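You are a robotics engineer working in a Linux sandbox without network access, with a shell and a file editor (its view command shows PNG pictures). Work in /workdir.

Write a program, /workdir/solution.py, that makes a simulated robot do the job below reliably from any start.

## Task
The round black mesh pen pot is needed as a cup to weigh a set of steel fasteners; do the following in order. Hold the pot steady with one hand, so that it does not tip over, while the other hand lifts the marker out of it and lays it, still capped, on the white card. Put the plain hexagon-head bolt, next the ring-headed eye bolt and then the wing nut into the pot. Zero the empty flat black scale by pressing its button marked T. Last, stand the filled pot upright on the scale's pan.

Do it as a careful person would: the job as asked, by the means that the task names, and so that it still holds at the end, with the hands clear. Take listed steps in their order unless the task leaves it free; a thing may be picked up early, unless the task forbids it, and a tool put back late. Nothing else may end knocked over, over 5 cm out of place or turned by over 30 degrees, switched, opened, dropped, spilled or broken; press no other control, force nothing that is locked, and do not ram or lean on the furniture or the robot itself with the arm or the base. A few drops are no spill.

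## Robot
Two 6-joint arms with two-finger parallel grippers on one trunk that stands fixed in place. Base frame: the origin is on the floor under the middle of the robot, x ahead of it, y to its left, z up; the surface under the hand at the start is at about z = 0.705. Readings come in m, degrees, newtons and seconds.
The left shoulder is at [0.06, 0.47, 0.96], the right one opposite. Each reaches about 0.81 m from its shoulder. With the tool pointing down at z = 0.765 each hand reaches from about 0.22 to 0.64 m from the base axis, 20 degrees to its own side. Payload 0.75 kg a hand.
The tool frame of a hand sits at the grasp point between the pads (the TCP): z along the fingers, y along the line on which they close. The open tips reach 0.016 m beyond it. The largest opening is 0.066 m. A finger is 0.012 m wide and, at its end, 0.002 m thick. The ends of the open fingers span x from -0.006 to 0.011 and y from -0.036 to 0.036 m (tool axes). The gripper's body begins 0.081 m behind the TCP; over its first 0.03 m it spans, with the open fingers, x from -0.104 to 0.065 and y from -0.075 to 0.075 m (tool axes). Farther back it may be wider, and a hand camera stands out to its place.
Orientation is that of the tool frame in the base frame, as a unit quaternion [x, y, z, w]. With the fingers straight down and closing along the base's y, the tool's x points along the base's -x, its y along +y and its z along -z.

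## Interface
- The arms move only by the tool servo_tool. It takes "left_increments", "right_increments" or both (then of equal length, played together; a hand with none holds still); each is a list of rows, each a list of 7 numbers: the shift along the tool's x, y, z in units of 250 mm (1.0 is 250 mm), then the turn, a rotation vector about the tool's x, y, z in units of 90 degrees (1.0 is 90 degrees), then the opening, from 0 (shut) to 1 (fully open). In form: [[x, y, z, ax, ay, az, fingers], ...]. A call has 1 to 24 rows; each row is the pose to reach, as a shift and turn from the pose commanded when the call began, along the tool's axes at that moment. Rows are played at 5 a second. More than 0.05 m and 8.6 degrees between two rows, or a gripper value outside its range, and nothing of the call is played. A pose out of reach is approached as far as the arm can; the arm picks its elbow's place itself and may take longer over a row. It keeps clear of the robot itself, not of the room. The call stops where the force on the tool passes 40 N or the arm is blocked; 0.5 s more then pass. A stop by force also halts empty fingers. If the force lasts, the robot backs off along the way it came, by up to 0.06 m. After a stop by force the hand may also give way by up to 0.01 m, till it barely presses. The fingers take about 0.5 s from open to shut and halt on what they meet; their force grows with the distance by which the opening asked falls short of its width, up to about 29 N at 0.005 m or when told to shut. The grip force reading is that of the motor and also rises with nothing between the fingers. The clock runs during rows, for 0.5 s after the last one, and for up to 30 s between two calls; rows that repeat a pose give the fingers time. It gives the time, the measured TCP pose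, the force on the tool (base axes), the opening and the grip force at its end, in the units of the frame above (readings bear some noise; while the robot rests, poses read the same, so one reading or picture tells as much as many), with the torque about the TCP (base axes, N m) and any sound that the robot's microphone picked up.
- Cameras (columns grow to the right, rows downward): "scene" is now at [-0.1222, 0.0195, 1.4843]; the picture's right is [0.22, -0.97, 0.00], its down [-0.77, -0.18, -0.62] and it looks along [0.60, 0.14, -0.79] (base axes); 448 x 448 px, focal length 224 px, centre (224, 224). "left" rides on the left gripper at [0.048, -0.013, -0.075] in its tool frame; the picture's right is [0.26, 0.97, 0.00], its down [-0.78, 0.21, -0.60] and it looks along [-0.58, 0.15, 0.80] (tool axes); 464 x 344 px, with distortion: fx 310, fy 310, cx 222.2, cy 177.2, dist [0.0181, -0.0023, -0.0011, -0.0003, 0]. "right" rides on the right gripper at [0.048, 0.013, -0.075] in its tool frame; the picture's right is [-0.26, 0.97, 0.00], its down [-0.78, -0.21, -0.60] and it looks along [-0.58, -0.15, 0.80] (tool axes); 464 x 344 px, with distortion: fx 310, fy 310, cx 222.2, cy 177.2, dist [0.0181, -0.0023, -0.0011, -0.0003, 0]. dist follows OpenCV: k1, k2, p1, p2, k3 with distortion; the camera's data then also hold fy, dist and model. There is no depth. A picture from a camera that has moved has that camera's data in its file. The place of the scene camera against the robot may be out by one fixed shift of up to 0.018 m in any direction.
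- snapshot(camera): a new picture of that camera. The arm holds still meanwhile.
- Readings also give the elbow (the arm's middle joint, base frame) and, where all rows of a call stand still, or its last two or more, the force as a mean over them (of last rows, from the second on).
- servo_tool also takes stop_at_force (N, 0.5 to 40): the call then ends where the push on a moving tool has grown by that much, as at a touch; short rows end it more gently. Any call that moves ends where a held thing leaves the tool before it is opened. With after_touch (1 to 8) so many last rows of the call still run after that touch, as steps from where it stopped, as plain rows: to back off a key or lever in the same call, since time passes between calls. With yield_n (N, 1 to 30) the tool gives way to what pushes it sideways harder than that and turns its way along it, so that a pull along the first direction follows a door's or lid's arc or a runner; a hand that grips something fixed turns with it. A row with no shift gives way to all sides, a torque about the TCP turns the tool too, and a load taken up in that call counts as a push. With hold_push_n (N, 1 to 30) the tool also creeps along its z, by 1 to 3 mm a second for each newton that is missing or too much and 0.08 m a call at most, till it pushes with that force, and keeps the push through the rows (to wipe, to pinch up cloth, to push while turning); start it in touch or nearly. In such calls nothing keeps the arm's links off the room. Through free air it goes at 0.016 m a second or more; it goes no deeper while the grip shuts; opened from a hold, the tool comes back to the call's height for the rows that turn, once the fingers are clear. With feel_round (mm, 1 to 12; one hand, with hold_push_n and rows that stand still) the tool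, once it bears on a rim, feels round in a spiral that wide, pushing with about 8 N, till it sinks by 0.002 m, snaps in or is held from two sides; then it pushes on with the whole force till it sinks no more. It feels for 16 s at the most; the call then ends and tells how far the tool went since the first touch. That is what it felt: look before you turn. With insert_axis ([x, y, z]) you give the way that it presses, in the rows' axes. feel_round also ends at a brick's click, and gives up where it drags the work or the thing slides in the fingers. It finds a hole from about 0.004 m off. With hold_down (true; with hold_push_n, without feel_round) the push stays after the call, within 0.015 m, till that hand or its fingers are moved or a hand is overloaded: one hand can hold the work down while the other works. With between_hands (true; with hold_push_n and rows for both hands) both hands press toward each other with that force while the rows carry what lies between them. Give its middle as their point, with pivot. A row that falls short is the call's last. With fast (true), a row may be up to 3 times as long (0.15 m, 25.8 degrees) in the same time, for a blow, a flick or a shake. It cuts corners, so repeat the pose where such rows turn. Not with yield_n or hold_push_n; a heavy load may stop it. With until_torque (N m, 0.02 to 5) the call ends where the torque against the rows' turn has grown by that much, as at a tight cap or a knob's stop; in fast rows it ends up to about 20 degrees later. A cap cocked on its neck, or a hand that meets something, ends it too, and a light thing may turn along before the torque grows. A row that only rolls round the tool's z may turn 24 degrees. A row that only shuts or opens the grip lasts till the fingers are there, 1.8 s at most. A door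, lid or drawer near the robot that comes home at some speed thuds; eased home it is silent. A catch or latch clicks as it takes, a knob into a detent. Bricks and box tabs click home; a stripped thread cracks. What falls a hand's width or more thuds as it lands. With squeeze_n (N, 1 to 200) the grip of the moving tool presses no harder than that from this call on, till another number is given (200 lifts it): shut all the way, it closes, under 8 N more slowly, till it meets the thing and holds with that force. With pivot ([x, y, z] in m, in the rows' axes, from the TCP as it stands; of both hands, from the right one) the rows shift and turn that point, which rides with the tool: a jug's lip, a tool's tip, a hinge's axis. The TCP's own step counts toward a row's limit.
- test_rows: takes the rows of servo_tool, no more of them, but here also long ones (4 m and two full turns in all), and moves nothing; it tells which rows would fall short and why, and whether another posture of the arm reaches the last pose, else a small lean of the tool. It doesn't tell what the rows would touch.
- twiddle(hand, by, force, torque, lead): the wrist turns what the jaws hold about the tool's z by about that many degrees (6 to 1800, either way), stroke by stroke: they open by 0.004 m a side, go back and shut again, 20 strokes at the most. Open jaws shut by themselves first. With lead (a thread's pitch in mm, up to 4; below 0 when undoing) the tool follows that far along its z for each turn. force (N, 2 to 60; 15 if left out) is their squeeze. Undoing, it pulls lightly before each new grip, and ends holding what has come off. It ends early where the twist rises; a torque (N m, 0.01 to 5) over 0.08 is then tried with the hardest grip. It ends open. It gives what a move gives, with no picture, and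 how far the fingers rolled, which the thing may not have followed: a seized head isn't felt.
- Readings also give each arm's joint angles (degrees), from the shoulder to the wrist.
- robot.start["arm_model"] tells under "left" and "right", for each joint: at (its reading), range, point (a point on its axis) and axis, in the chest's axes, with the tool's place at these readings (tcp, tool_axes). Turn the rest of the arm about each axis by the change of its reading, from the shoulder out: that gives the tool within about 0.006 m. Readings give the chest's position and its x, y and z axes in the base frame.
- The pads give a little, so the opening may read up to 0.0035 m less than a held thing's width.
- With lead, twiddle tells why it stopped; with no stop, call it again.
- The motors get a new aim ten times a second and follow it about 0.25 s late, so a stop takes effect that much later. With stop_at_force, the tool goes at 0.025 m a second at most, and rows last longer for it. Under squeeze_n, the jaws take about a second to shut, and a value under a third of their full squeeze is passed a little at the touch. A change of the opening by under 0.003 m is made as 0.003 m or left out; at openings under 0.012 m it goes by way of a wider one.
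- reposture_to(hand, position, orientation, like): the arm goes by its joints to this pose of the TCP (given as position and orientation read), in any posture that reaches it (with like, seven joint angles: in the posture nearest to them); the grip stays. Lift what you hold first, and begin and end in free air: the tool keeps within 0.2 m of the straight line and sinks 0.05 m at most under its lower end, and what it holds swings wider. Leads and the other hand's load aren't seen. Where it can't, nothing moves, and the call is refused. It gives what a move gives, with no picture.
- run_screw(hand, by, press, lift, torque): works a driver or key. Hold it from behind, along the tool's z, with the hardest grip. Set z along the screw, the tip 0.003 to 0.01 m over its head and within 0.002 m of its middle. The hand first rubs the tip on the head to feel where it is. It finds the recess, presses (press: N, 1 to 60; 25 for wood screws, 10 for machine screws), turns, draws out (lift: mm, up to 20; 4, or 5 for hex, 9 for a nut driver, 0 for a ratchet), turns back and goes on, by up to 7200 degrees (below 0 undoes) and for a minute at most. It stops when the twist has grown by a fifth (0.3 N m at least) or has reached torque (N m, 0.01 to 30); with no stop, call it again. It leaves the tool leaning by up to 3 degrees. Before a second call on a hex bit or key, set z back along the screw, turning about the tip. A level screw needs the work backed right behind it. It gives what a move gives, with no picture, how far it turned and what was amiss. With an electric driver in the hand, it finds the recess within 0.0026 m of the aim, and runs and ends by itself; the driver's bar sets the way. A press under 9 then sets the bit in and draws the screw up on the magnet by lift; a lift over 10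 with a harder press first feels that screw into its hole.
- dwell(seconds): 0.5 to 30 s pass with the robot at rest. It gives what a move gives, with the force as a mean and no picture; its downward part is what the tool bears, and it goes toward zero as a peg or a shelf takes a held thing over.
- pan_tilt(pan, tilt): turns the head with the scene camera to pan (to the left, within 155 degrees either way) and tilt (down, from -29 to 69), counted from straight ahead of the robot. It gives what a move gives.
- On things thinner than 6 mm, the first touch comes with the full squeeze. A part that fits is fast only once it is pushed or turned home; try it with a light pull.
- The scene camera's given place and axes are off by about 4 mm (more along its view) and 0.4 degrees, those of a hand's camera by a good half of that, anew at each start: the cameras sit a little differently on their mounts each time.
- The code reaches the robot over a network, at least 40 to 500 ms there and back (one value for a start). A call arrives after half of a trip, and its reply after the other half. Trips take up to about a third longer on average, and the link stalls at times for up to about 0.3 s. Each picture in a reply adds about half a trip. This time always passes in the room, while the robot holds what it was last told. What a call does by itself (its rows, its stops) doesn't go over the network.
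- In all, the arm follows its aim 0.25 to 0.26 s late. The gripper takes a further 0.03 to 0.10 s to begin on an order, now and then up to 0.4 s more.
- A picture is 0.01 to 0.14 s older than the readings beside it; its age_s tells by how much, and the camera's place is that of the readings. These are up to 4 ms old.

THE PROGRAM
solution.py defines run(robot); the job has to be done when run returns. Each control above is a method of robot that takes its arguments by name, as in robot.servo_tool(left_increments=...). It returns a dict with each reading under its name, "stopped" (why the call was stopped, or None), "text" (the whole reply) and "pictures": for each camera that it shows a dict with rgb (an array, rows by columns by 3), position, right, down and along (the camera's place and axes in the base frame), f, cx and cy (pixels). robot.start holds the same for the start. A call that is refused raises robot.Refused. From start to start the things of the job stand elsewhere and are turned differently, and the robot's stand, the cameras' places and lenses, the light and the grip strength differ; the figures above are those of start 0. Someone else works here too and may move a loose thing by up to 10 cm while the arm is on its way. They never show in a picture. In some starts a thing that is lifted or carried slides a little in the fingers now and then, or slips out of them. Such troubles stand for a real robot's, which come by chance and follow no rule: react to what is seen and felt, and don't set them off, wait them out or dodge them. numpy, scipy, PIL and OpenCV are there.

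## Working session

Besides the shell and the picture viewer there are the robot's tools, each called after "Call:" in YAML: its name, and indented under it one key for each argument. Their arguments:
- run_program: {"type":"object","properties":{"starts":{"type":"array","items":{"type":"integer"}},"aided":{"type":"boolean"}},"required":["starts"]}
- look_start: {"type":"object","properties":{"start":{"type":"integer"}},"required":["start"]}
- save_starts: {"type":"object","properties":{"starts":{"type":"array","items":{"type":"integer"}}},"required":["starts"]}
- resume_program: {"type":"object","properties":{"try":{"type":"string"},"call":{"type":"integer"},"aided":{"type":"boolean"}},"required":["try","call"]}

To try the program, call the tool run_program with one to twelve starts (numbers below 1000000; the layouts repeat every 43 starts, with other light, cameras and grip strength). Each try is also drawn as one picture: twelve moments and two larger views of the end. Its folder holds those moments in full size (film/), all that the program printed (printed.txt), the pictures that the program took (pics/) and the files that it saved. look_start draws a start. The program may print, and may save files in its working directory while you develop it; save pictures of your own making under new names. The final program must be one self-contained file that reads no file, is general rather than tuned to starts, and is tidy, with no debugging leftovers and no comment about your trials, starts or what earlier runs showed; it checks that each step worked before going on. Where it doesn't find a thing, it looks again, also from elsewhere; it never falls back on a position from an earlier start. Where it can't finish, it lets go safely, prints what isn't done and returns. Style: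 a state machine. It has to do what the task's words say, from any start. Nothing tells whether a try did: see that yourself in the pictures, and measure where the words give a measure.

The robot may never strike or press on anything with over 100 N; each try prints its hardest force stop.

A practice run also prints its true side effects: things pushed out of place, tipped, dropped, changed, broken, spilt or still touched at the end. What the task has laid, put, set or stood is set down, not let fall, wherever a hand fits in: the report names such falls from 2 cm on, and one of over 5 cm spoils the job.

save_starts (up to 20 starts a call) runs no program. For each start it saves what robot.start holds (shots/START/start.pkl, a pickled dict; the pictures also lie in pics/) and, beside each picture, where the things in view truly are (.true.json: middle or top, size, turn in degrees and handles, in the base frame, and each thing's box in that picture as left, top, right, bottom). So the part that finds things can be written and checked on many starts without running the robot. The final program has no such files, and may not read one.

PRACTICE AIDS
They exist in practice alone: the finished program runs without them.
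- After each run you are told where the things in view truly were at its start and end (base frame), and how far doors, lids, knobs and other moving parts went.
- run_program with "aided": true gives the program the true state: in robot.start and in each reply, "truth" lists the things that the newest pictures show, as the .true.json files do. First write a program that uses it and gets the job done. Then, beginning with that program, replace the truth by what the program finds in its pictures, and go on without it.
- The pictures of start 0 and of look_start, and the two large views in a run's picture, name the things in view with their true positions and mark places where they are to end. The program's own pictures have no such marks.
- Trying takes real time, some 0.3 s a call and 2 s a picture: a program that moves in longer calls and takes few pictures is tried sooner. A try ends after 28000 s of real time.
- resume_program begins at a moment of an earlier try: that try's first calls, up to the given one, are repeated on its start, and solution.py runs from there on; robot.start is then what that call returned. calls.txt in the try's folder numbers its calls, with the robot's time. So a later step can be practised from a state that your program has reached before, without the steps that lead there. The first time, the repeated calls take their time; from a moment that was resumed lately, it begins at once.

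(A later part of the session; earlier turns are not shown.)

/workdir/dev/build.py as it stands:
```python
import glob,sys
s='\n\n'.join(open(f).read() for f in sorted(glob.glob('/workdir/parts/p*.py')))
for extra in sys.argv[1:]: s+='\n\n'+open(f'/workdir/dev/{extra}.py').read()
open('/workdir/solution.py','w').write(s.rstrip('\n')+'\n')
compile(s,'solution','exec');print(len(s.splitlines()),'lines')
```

Call:
run_program:
  starts: [6,23,9,16]
  aided: true

```text
start 6: the program ran to its end; ended at 726 s after 374 calls; force stops 0; side effects: none; picture: runs/027_start6/film.png
truly, at the start (base frame, m): pen pot middle [0.45, -0.05, 0.754], turned -90.0 degrees; marker middle [0.439, -0.05, 0.768], turned -180.0 degrees; test card middle [0.244, -0.031, 0.706], turned 149.0 degrees; bolt middle [0.279, -0.151, 0.714], turned -51.0 degrees; eye bolt middle [0.525, -0.173, 0.709], turned -122.0 degrees; wing nut middle [0.517, 0.02, 0.715], turned 148.0 degrees; parts scale tare button middle [0.334, 0.125, 0.724], slid to -0.0 (shut 0.0, open 0.002); parts scale pan top [0.438, 0.18, 0.723], turned -90.0 degrees; marker cap middle [0.419, -0.05, 0.816], turned -180.0 degrees; parts scale middle [0.42, 0.18, 0.714], turned -90.0 degrees; scanner scan key middle [0.538, -0.311, 0.775], slid to -0.0 (shut 0.0, open 0.002); battery latch middle [0.705, -0.306, 0.811], turned to 0.0 degrees (shut 0.0, open 90.0)
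truly, at the end (base frame, m): pen pot middle [0.45, -0.05, 0.754], turned -90.0 degrees; marker middle [0.439, -0.05, 0.768], turned -180.0 degrees; test card middle [0.244, -0.031, 0.706], turned 149.0 degrees; eye bolt middle [0.626, -0.078, 0.709], turned -94.0 degrees; wing nut middle [0.517, 0.02, 0.715], turned 148.0 degrees; parts scale tare button middle [0.334, 0.125, 0.724], slid to -0.0 (shut 0.0, open 0.002); parts scale pan top [0.438, 0.18, 0.723], turned -90.0 degrees; scanner power key middle [0.498, -0.311, 0.775], slid to -0.0 (shut 0.0, open 0.002); scanner scan key middle [0.538, -0.311, 0.775], slid to -0.0 (shut 0.0, open 0.002); lens shutter middle [0.607, -0.476, 0.742], slid to 0.0 (shut 0.0, open 0.034); parts scale middle [0.42, 0.18, 0.714], turned -90.0 degrees
truly, parts that move: parts scale tare button slides from 0 (shut) to 2 (open) mm: -0 at the start, -0 to -0 on the way, -0 at the end; scanner scan key slides from 0 (shut) to 2 (open) mm: -0 at the start, -0 to -0 on the way, -0 at the end; battery latch turns from 0 (shut) to 90 (open) degrees: 0 at the start, 0 to 0 on the way, 0 at the end; laptop space key slides from 0 (shut) to 2 (open) mm: -0 at the start, -0 to -0 on the way, -0 at the end; laptop enter key slides from 0 (shut) to 2 (open) mm: -0 at the start, -0 to -0 on the way, -0 at the end; laptop lid turns from 0 (shut) to 110 (open) degrees: 110.2 at the start, 110.2 to 110.2 on the way, 110.2 at the end; scanner power key slides from 0 (shut) to 2 (open) mm: -0 at the start, -0 to -0 on the way, -0 at the end; laptop power key slides from 0 (shut) to 2 (open) mm: -0 at the start, -0 to -0 on the way, -0 at the end
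e d0.552 a154 p0 r0 s0 FAIL the eye bolt is not seen in its place
e d0.477 a174 p11 r0 s-10 ok w6.7
e d0.647 a107 p11 r18 s20 ok w6.7
e d0.645 a92 p22 r12 s-30 ok w6.4
e d0.638 a113 p22 r12 s-20 ok w6.7
e d0.649 a108 p33 r6 s30 FAIL the right arm has stopped: stopped in row 8 (right hand): the held thing left th
e d0.655 a139 p22 r6 s10 ok w6.7
e d0.669 a95 p33 r12 s-45 FAIL the right hand did not get hold of the eye bolt
b d0.675 a93 p22 r24 s30 ok w8.4
b d0.676 a110 p33 r18 s20 ok w8.4
b d0.658 a104 p33 r12 s30 ok w8.7
b d0.644 a109 p33 r12 s-10 ok w8.7
b d0.655 a99 p33 r18 s-20 FAIL the bolt is not seen in its place
b d0.657 a97 p33 r18 s-20 ok w8.4
b d0.639 a100 p33 r18 s-10 FAIL the bolt is not seen in its place
calls 375 pics 60 cpu 71 moves 0

start 23: the program ran to its end; ended at 777 s after 368 calls; force stops 0; side effects: none; picture: runs/027_start23/film.png
truly, at the start (base frame, m): pen pot middle [0.45, -0.05, 0.754], turned -90.0 degrees; marker middle [0.439, -0.05, 0.768], turned -180.0 degrees; test card middle [0.287, 0.013, 0.706], turned -156.0 degrees; bolt middle [0.299, -0.082, 0.714], turned -16.0 degrees; eye bolt middle [0.307, -0.282, 0.709], turned -32.0 degrees; wing nut middle [0.582, -0.082, 0.715], turned -124.0 degrees; parts scale tare button middle [0.334, 0.125, 0.724], slid to -0.0 (shut 0.0, open 0.002); parts scale pan top [0.438, 0.18, 0.723], turned -90.0 degrees; marker cap middle [0.419, -0.05, 0.816], turned -180.0 degrees; parts scale middle [0.42, 0.18, 0.714], turned -90.0 degrees; scanner power key middle [0.498, -0.311, 0.775], slid to -0.0 (shut 0.0, open 0.002)
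truly, at the end (base frame, m): pen pot middle [0.45, -0.05, 0.754], turned -90.0 degrees; marker middle [0.439, -0.05, 0.768], turned -180.0 degrees; test card middle [0.287, 0.013, 0.706], turned -156.0 degrees; bolt middle [0.406, -0.185, 0.713], turned 131.0 degrees; eye bolt middle [0.69, -0.172, 0.709], turned -73.0 degrees; parts scale tare button middle [0.334, 0.125, 0.724], slid to -0.0 (shut 0.0, open 0.002); parts scale pan top [0.438, 0.18, 0.723], turned -90.0 degrees; scanner power key middle [0.498, -0.311, 0.775], slid to -0.0 (shut 0.0, open 0.002); lens shutter middle [0.607, -0.476, 0.742], slid to 0.0 (shut 0.0, open 0.034); parts scale middle [0.42, 0.18, 0.714], turned -90.0 degrees; red scanner panel middle [0.62, -0.35, 0.755], turned -90.0 degrees
truly, parts that move: parts scale tare button slides from 0 (shut) to 2 (open) mm: -0 at the start, -0 to -0 on the way, -0 at the end; scanner power key slides from 0 (shut) to 2 (open) mm: -0 at the start, -0 to -0 on the way, -0 at the end; scanner scan key slides from 0 (shut) to 2 (open) mm: -0 at the start, -0 to -0 on the way, -0 at the end; laptop space key slides from 0 (shut) to 2 (open) mm: -0 at the start, -0 to -0 on the way, -0 at the end; laptop power key slides from 0 (shut) to 2 (open) mm: -0 at the start, -0 to -0 on the way, -0 at the end; laptop lid turns from 0 (shut) to 110 (open) degrees: 110.2 at the start, 110.2 to 110.2 on the way, 110.2 at the end; battery latch turns from 0 (shut) to 90 (open) degrees: 0 at the start, 0 to 0 on the way, 0 at the end; laptop enter key slides from 0 (shut) to 2 (open) mm: -0 at the start, -0 to -0 on the way, -0 at the end
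e d0.646 a112 p22 r12 s20 ok w6.3
e d0.672 a99 p-33 r18 s45 FAIL the right hand did not get hold of the eye bolt
e d0.694 a99 p33 r24 s-45 FAIL the right hand met something over the eye bolt
e d0.695 a99 p33 r24 s-45 FAIL the right hand met something over the eye bolt
e d0.694 a99 p33 r24 s-45 FAIL the right hand met something over the eye bolt
e d0.694 a99 p33 r24 s-45 FAIL the right hand met something over the eye bolt
e d0.694 a99 p33 r24 s-45 FAIL the right hand met something over the eye bolt
b d0.682 a85 p-33 r18 s45 ok w8.4
b d0.666 a66 p-33 r12 s-30 ok w8.4
b d0.658 a70 p-33 r12 s-20 ok w8.4
b d0.605 a89 p-11 r12 s0 ok w8.4
b d0.674 a98 p33 r18 s30 FAIL the bolt is not seen in its place
b d0.673 a98 p33 r18 s30 FAIL the right hand did not get hold of the bolt
b d0.701 a128 p44 r12 s30 ok w8.4
calls 369 pics 59 cpu 80 moves 0

start 9: the program ran to its end; ended at 1658 s after 594 calls; force stops 1, the hardest at 40 N; side effects: none; picture: runs/027_start9/film.png
truly, at the start (base frame, m): pen pot middle [0.45, -0.05, 0.754], turned -90.0 degrees; marker middle [0.439, -0.05, 0.768], turned -180.0 degrees; test card middle [0.273, 0.011, 0.706], turned 85.0 degrees; bolt middle [0.295, -0.119, 0.714], turned 72.0 degrees; eye bolt middle [0.399, -0.202, 0.709], turned -25.0 degrees; wing nut middle [0.537, -0.042, 0.715], turned -93.0 degrees; parts scale tare button middle [0.334, 0.125, 0.724], slid to -0.0 (shut 0.0, open 0.002); parts scale pan top [0.438, 0.18, 0.723], turned -90.0 degrees; marker cap middle [0.419, -0.05, 0.816], turned -180.0 degrees; parts scale middle [0.42, 0.18, 0.714], turned -90.0 degrees; scanner power key middle [0.498, -0.311, 0.775], slid to -0.0 (shut 0.0, open 0.002); scanner scan key middle [0.538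, -0.311, 0.775], slid to -0.0 (shut 0.0, open 0.002)
truly, at the end (base frame, m): pen pot middle [0.45, -0.05, 0.754], turned -90.0 degrees; marker middle [0.439, -0.05, 0.768], turned -180.0 degrees; test card middle [0.273, 0.011, 0.706], turned 85.0 degrees; bolt middle [0.295, -0.119, 0.714], turned 72.0 degrees; eye bolt middle [0.321, -0.109, 0.713], turned -57.0 degrees; wing nut middle [0.537, -0.042, 0.715], turned -93.0 degrees; parts scale tare button middle [0.334, 0.125, 0.724], slid to -0.0 (shut 0.0, open 0.002); parts scale pan top [0.438, 0.18, 0.723], turned -90.0 degrees; parts scale middle [0.42, 0.18, 0.714], turned -90.0 degrees; lens shutter middle [0.607, -0.476, 0.742], slid to 0.0 (shut 0.0, open 0.034)
truly, parts that move: parts scale tare button slides from 0 (shut) to 2 (open) mm: -0 at the start, -0 to -0 on the way, -0 at the end; scanner power key slides from 0 (shut) to 2 (open) mm: -0 at the start, -0 to -0 on the way, -0 at the end; scanner scan key slides from 0 (shut) to 2 (open) mm: -0 at the start, -0 to -0 on the way, -0 at the end; laptop space key slides from 0 (shut) to 2 (open) mm: -0 at the start, -0 to -0 on the way, -0 at the end; laptop enter key slides from 0 (shut) to 2 (open) mm: -0 at the start, -0 to -0 on the way, -0 at the end; laptop lid turns from 0 (shut) to 110 (open) degrees: 110.2 at the start, 110.2 to 110.2 on the way, 110.2 at the end; battery latch turns from 0 (shut) to 90 (open) degrees: 0 at the start, 0 to 0 on the way, 0 at the end; laptop power key slides from 0 (shut) to 2 (open) mm: -0 at the start, -0 to -0 on the way, -0 at the end
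e d0.650 a95 p11 r18 s20 FAIL the eye bolt is not seen in its place
e d0.558 a162 p33 r6 s-10 ok w6.5
e d0.643 a105 p22 r12 s-20 ok w6.5
e d0.671 a112 p33 r12 s-45 ok w6.1
e d0.646 a89 p33 r6 s45 ok w6.5
e lay FAIL the right arm has stopped: stopped in row 3 (right hand): the force on the tool 
e d0.661 a132 p33 r6 s10 ok w6.5
e d0.637 a106 p22 r12 s20 ok w6.5
b  FAIL the bolt cannot be found
b  FAIL the bolt cannot be found
b  FAIL the bolt cannot be found
b  FAIL the bolt cannot be found
b  FAIL the bolt cannot be found
b  FAIL the bolt cannot be found
b  FAIL the bolt cannot be found
b  FAIL the bolt cannot be found
calls 595 pics 184 cpu 171 moves 0

start 16: the program ran to its end; ended at 786 s after 381 calls; force stops 4, the hardest at 40 N; side effects: none; picture: runs/027_start16/film.png
truly, at the start (base frame, m): pen pot middle [0.45, -0.05, 0.754], turned -90.0 degrees; marker middle [0.439, -0.05, 0.768], turned -180.0 degrees; test card middle [0.253, -0.034, 0.706], turned -46.0 degrees; bolt middle [0.3, -0.19, 0.714], turned 135.0 degrees; eye bolt middle [0.4, -0.228, 0.709], turned 49.0 degrees; parts scale tare button middle [0.334, 0.125, 0.724], slid to -0.0 (shut 0.0, open 0.002); parts scale pan top [0.438, 0.18, 0.723], turned -90.0 degrees; marker cap middle [0.419, -0.05, 0.816], turned -180.0 degrees; parts scale middle [0.42, 0.18, 0.714], turned -90.0 degrees; scanner power key middle [0.498, -0.311, 0.775], slid to -0.0 (shut 0.0, open 0.002); scanner scan key middle [0.538, -0.311, 0.775], slid to -0.0 (shut 0.0, open 0.002); red scanner panel middle [0.62, -0.351, 0.755], turned -90.0 degrees; battery latch middle [0.705, -0.306, 0.811], turned to 0.0 degrees (shut 0.0, open 90.0)
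truly, at the end (base frame, m): pen pot middle [0.45, -0.05, 0.754], turned -90.0 degrees; test card middle [0.253, -0.034, 0.707], turned -46.0 degrees; bolt middle [0.663, -0.149, 0.714], turned -22.0 degrees; eye bolt middle [0.315, -0.1, 0.71], turned -44.0 degrees; wing nut middle [0.564, -0.065, 0.715], turned 96.0 degrees; parts scale tare button middle [0.334, 0.125, 0.724], slid to -0.0 (shut 0.0, open 0.002); parts scale pan top [0.438, 0.18, 0.723], turned -90.0 degrees; scanner power key middle [0.499, -0.31, 0.775], slid to -0.0 (shut 0.0, open 0.002); scanner scan key middle [0.539, -0.31, 0.775], slid to -0.0 (shut 0.0, open 0.002); lens shutter middle [0.607, -0.476, 0.742], slid to 0.0 (shut 0.0, open 0.034); red scanner panel middle [0.621, -0.35, 0.755], turned -90.0 degrees; parts scale middle [0.42, 0.18, 0.714], turned -90.0 degrees
truly, parts that move: parts scale tare button slides from 0 (shut) to 2 (open) mm: -0 at the start, -0 to -0 on the way, -0 at the end; scanner power key slides from 0 (shut) to 2 (open) mm: -0 at the start, -0 to -0 on the way, -0 at the end; scanner scan key slides from 0 (shut) to 2 (open) mm: -0 at the start, -0 to -0 on the way, -0 at the end; battery latch turns from 0 (shut) to 90 (open) degrees: 0 at the start, 0 to 0.2 on the way, 0 at the end; laptop space key slides from 0 (shut) to 2 (open) mm: -0 at the start, -0 to -0 on the way, -0 at the end; lens shutter slides from 0 (shut) to 34 (open) mm: 0 at the start, 0 to 0 on the way, 0 at the end
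e d0.649 a87 p33 r12 s45 FAIL the right hand did not get hold of the eye bolt
e d0.677 a122 p33 r6 s30 ok w6.2
e lay FAIL the right arm has stopped: stopped in row 6 (right hand): the force on the tool 
e d0.690 a152 p33 r6 s10 ok w6.2
e lay FAIL the right arm has stopped: stopped in row 2 (right hand): the force on the tool 
e d0.694 a161 p33 r6 s0 ok w6.2
e d0.660 a100 p33 r12 s30 FAIL the right arm has stopped: stopped in row 4 (right hand): the held thing left th
e d0.676 a132 p33 r6 s20 ok w6.2
e d0.663 a99 p33 r6 s45 ok w6.2
b d0.653 a79 p-33 r12 s30 ok w8.6
b d0.674 a64 p-33 r12 s30 FAIL the right hand met something over the bolt
b d0.675 a66 p-33 r18 s20 FAIL the right arm has stopped: stopped in row 4 (right hand): the held thing left th
b d0.686 a51 p-44 r6 s30 FAIL the right hand met something over the bolt
b d0.678 a50 p-33 r18 s10 FAIL the right arm has stopped: stopped in row 2 (right hand): the force on the tool 
b d0.678 a50 p-33 r12 s20 FAIL the right arm has stopped: stopped in row 3 (right hand): the force on the tool 
b d0.678 a48 p-33 r12 s30 FAIL the right hand met something over the bolt
calls 382 pics 58 cpu 71 moves 0
```

```bash
cd /workdir; python3 dev/build.py harness; python3 dev/lint.py; wc -l solution.py; ls runs | tail -5; cd dev; python3 t49.py 027 2>&1 | tail -60
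```

```text
2417 lines
2398 128 def __init__(s,r):s.r=r;s.start=r.start;s.Refused=r.Refused;s.truth={};LOG.append(('start',{},r.start,None));s.note(r.start)
2407 134 LOG.append((n,k,r,dict(stack=st[1:st.index('run')],errors={c:(v.errors.copy(),v.calibrated) for c,v in b.cameras.items()},
2408 135 things={n:(t.p.copy(),t.yaw,t.score) for n,t in j.things.items()},marker=m and (m.top,m.axis,m.score),step=j.steps[:1],
2417 139 print('calls',len(LOG),'pics',sum(l[0]=='snapshot' for l in LOG),'cpu',round(time.process_time()-t0),'moves',sum(j.pot_moves.values()))
blank 2396 0
blank 2411 0
2417 solution.py
026_start9
027_start16
027_start23
027_start6
027_start9
start16 52 e roll  0 low before 1.4 after 1.6 off(up side+) -1.3 w [6.2, 6.2] f 32.9 Fz 6.1 [] 73
start16 77 e roll 12 low before 2.8 after 3.8 off(up side+) 6.2 w [0.0, 14.8] f 24.7 Fz 8.7 [] -1
start16 93 e roll  6 low before 2.1 after 3.8 off(up side+) 5.8 w [6.6, 6.2, 6.2] f 33.3 Fz 8.6 [] 73
start16 131 e roll  6 low before 1.9 after 2.5 off(up side+) 6.8 w [6.2, 6.2] f 33.2 Fz 10.3 [] 64
start16 169 e roll  6 low before 1.7 after 2.2 off(up side+) 5.3 w [6.2, 6.2] f 33.5 Fz 10.3 [] 69
start16 192 e roll 12 low before 2.1 after 6.0 off(up side+) 7.7 w [5.1, 0.0] f 33.1 Fz 8.3 ['row 4 (right hand): the held thing left the tool;'] 14
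start16 209 e roll  6 low before 1.9 after 3.3 off(up side+) 4.9 w [6.6, 6.2, 6.2] f 33.0 Fz 9.7 [] 73
start16 230 e roll  6 low before 2.0 after 3.1 off(up side+) 8.6 w [6.6, 6.2, 6.2] f 33.0 Fz 9.5 [] 71
start16 251 b roll  0 low before 0.9 after 0.8 off(up side+) -1.9 w [8.6, 8.6] f 32.6 Fz 10.5 [] 78
start16 276 b roll 12 low before 2.0 after 2.9 off(up side+) 7.7 w [8.6, 8.6] f 33.6 Fz 7.3 [] 64
start16 319 b roll 18 low before 4.8 after 7.3 off(up side+) 10.4 w [7.4, 0.0] f 33.2 Fz 10.8 ['row 4 (right hand): the held thing left the tool;'] 11
start23 54 e roll  0 low before 0.2 after 0.2 off(up side+) -0.2 w [6.6, 6.6] f 30.6 Fz 12.1 [] 78
start23 78 e roll 12 low before -0.4 after 0.7 off(up side+) 2.6 w [6.3, 6.3, 6.3] f 31.1 Fz 13.3 [] 71
start23 106 e roll 18 low before -0.6 after -0.9 off(up side+) -20.0 w [0.0, 14.3] f 24.1 Fz 12.1 [] 0
start23 197 b roll  6 low before -0.1 after 0.2 off(up side+) -3.5 w [8.4, 8.4] f 30.8 Fz 10.8 [] 76
start23 225 b roll 18 low before -0.3 after 1.2 off(up side+) 3.6 w [8.4, 8.4] f 31.0 Fz -1.3 [] 66
start23 250 b roll 12 low before -0.2 after 0.7 off(up side+) -7.2 w [8.4, 8.4] f 31.3 Fz 8.1 [] 66
start23 276 b roll 12 low before -0.3 after 0.8 off(up side+) -5.8 w [8.4, 8.4] f 31.4 Fz 10.4 [] 66
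start23 303 b roll 12 low before -0.9 after -0.1 off(up side+) -0.4 w [8.4, 8.4, 8.4] f 30.8 Fz 13.4 [] 75
start23 339 b roll 18 low before -0.3 after -0.7 off(up side+) -2.6 w [0.0, 16.8] f 21.5 Fz 9.9 [] 0
start23 360 b roll 12 low before -0.3 after 0.5 off(up side+) 6.1 w [8.4, 8.4] f 30.9 Fz 9.2 [] 66
_start6 59 e roll  0 low before 0.6 after 0.8 off(up side+) 0.4 w [6.7, 6.7] f 20.2 Fz 5.9 [] 78
_start6 81 e roll 18 low before 0.2 after 0.4 off(up side+) 1.5 w [6.7, 6.7] f 19.9 Fz 9.6 [] 65
_start6 105 e roll 12 low before 0.2 after 0.5 off(up side+) -0.0 w [7.6, 12.3, 6.7, 6.4, 6.4] f 3.8 Fz 8.7 [] 71
_start6 131 e roll 12 low before 0.0 after 1.0 off(up side+) 0.1 w [6.4, 6.7] f 19.8 Fz 8.9 [] 66
_start6 153 e roll  6 low before 0.4 after 1.3 off(up side+) 0.6 w [6.7, 0.0] f 19.7 Fz 10.2 ['row 8 (right hand): the held thing left the tool;'] 69
_start6 175 e roll  6 low before 0.3 after 1.5 off(up side+) 1.6 w [6.7, 6.7] f 20.4 Fz 7.1 [] 70
_start6 199 e roll 12 low before 2.3 after 7.8 off(up side+) -3.1 w [0.0, 15.1] f 14.6 Fz 7.7 [] 2
_start6 215 b roll  0 low before 0.8 after 0.7 off(up side+) -3.2 w [8.7, 8.7] f 20.0 Fz 7.5 [] 81
_start6 242 b roll 24 low before 0.8 after 2.6 off(up side+) 1.5 w [8.4, 8.4] f 20.2 Fz 9.1 [] 71
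_start6 269 b roll 18 low before 0.2 after 1.5 off(up side+) 0.6 w [8.4, 8.4] f 20.5 Fz 11.7 [] 74
_start6 292 b roll 12 low before 0.0 after 1.2 off(up side+) 2.2 w [8.7, 8.7] f 19.9 Fz 9.2 [] 78
_start6 320 b roll 11 low before 0.7 after 1.9 off(up side+) 1.7 w [8.7, 8.7] f 20.2 Fz -6.9 [] 72
_start6 355 b roll 18 low before 0.6 after 2.2 off(up side+) -5.9 w [8.4, 8.4] f 20.0 Fz 8.9 [] 72
_start9 53 e roll  0 low before 0.9 after 0.9 off(up side+) 5.7 w [6.5, 6.5] f 32.9 Fz 11.5 [] 76
_start9 85 e roll  6 low before 1.4 after 1.8 off(up side+) 4.4 w [6.5, 6.5] f 33.0 Fz 8.3 [] 75
_start9 113 e roll 12 low before 1.2 after 2.4 off(up side+) -1.5 w [6.5, 6.5] f 32.9 Fz 8.9 [] 66
_start9 139 e roll 12 low before 1.8 after 4.3 off(up side+) 2.7 w [6.1, 6.1] f 32.6 Fz 9.8 [] 65
_start9 159 e roll  6 low before 1.6 after 2.8 off(up side+) -6.7 w [6.5, 6.5] f 32.9 Fz 9.3 [] 66
_start9 199 e roll  6 low before 1.6 after 2.2 off(up side+) -5.2 w [6.5, 6.5] f 33.4 Fz 4.3 [] 74
_start9 223 e roll 12 low before 1.2 after 3.2 off(up side+) -2.8 w [6.5, 6.5] f 33.1 Fz 8.3 [] 78
```

```bash
cd /workdir; wc -l parts/*
```

```text
   254 parts/p1_geometry.py
   338 parts/p2_views.py
    66 parts/p3_calibration.py
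   134 parts/p4a_fasteners.py
   104 parts/p4b_marker.py
   164 parts/p5a_bench.py
   368 parts/p5b_plans.py
   222 parts/p6_motion.py
   305 parts/p7_worker.py
   418 parts/p8_job.py
  2373 total
```

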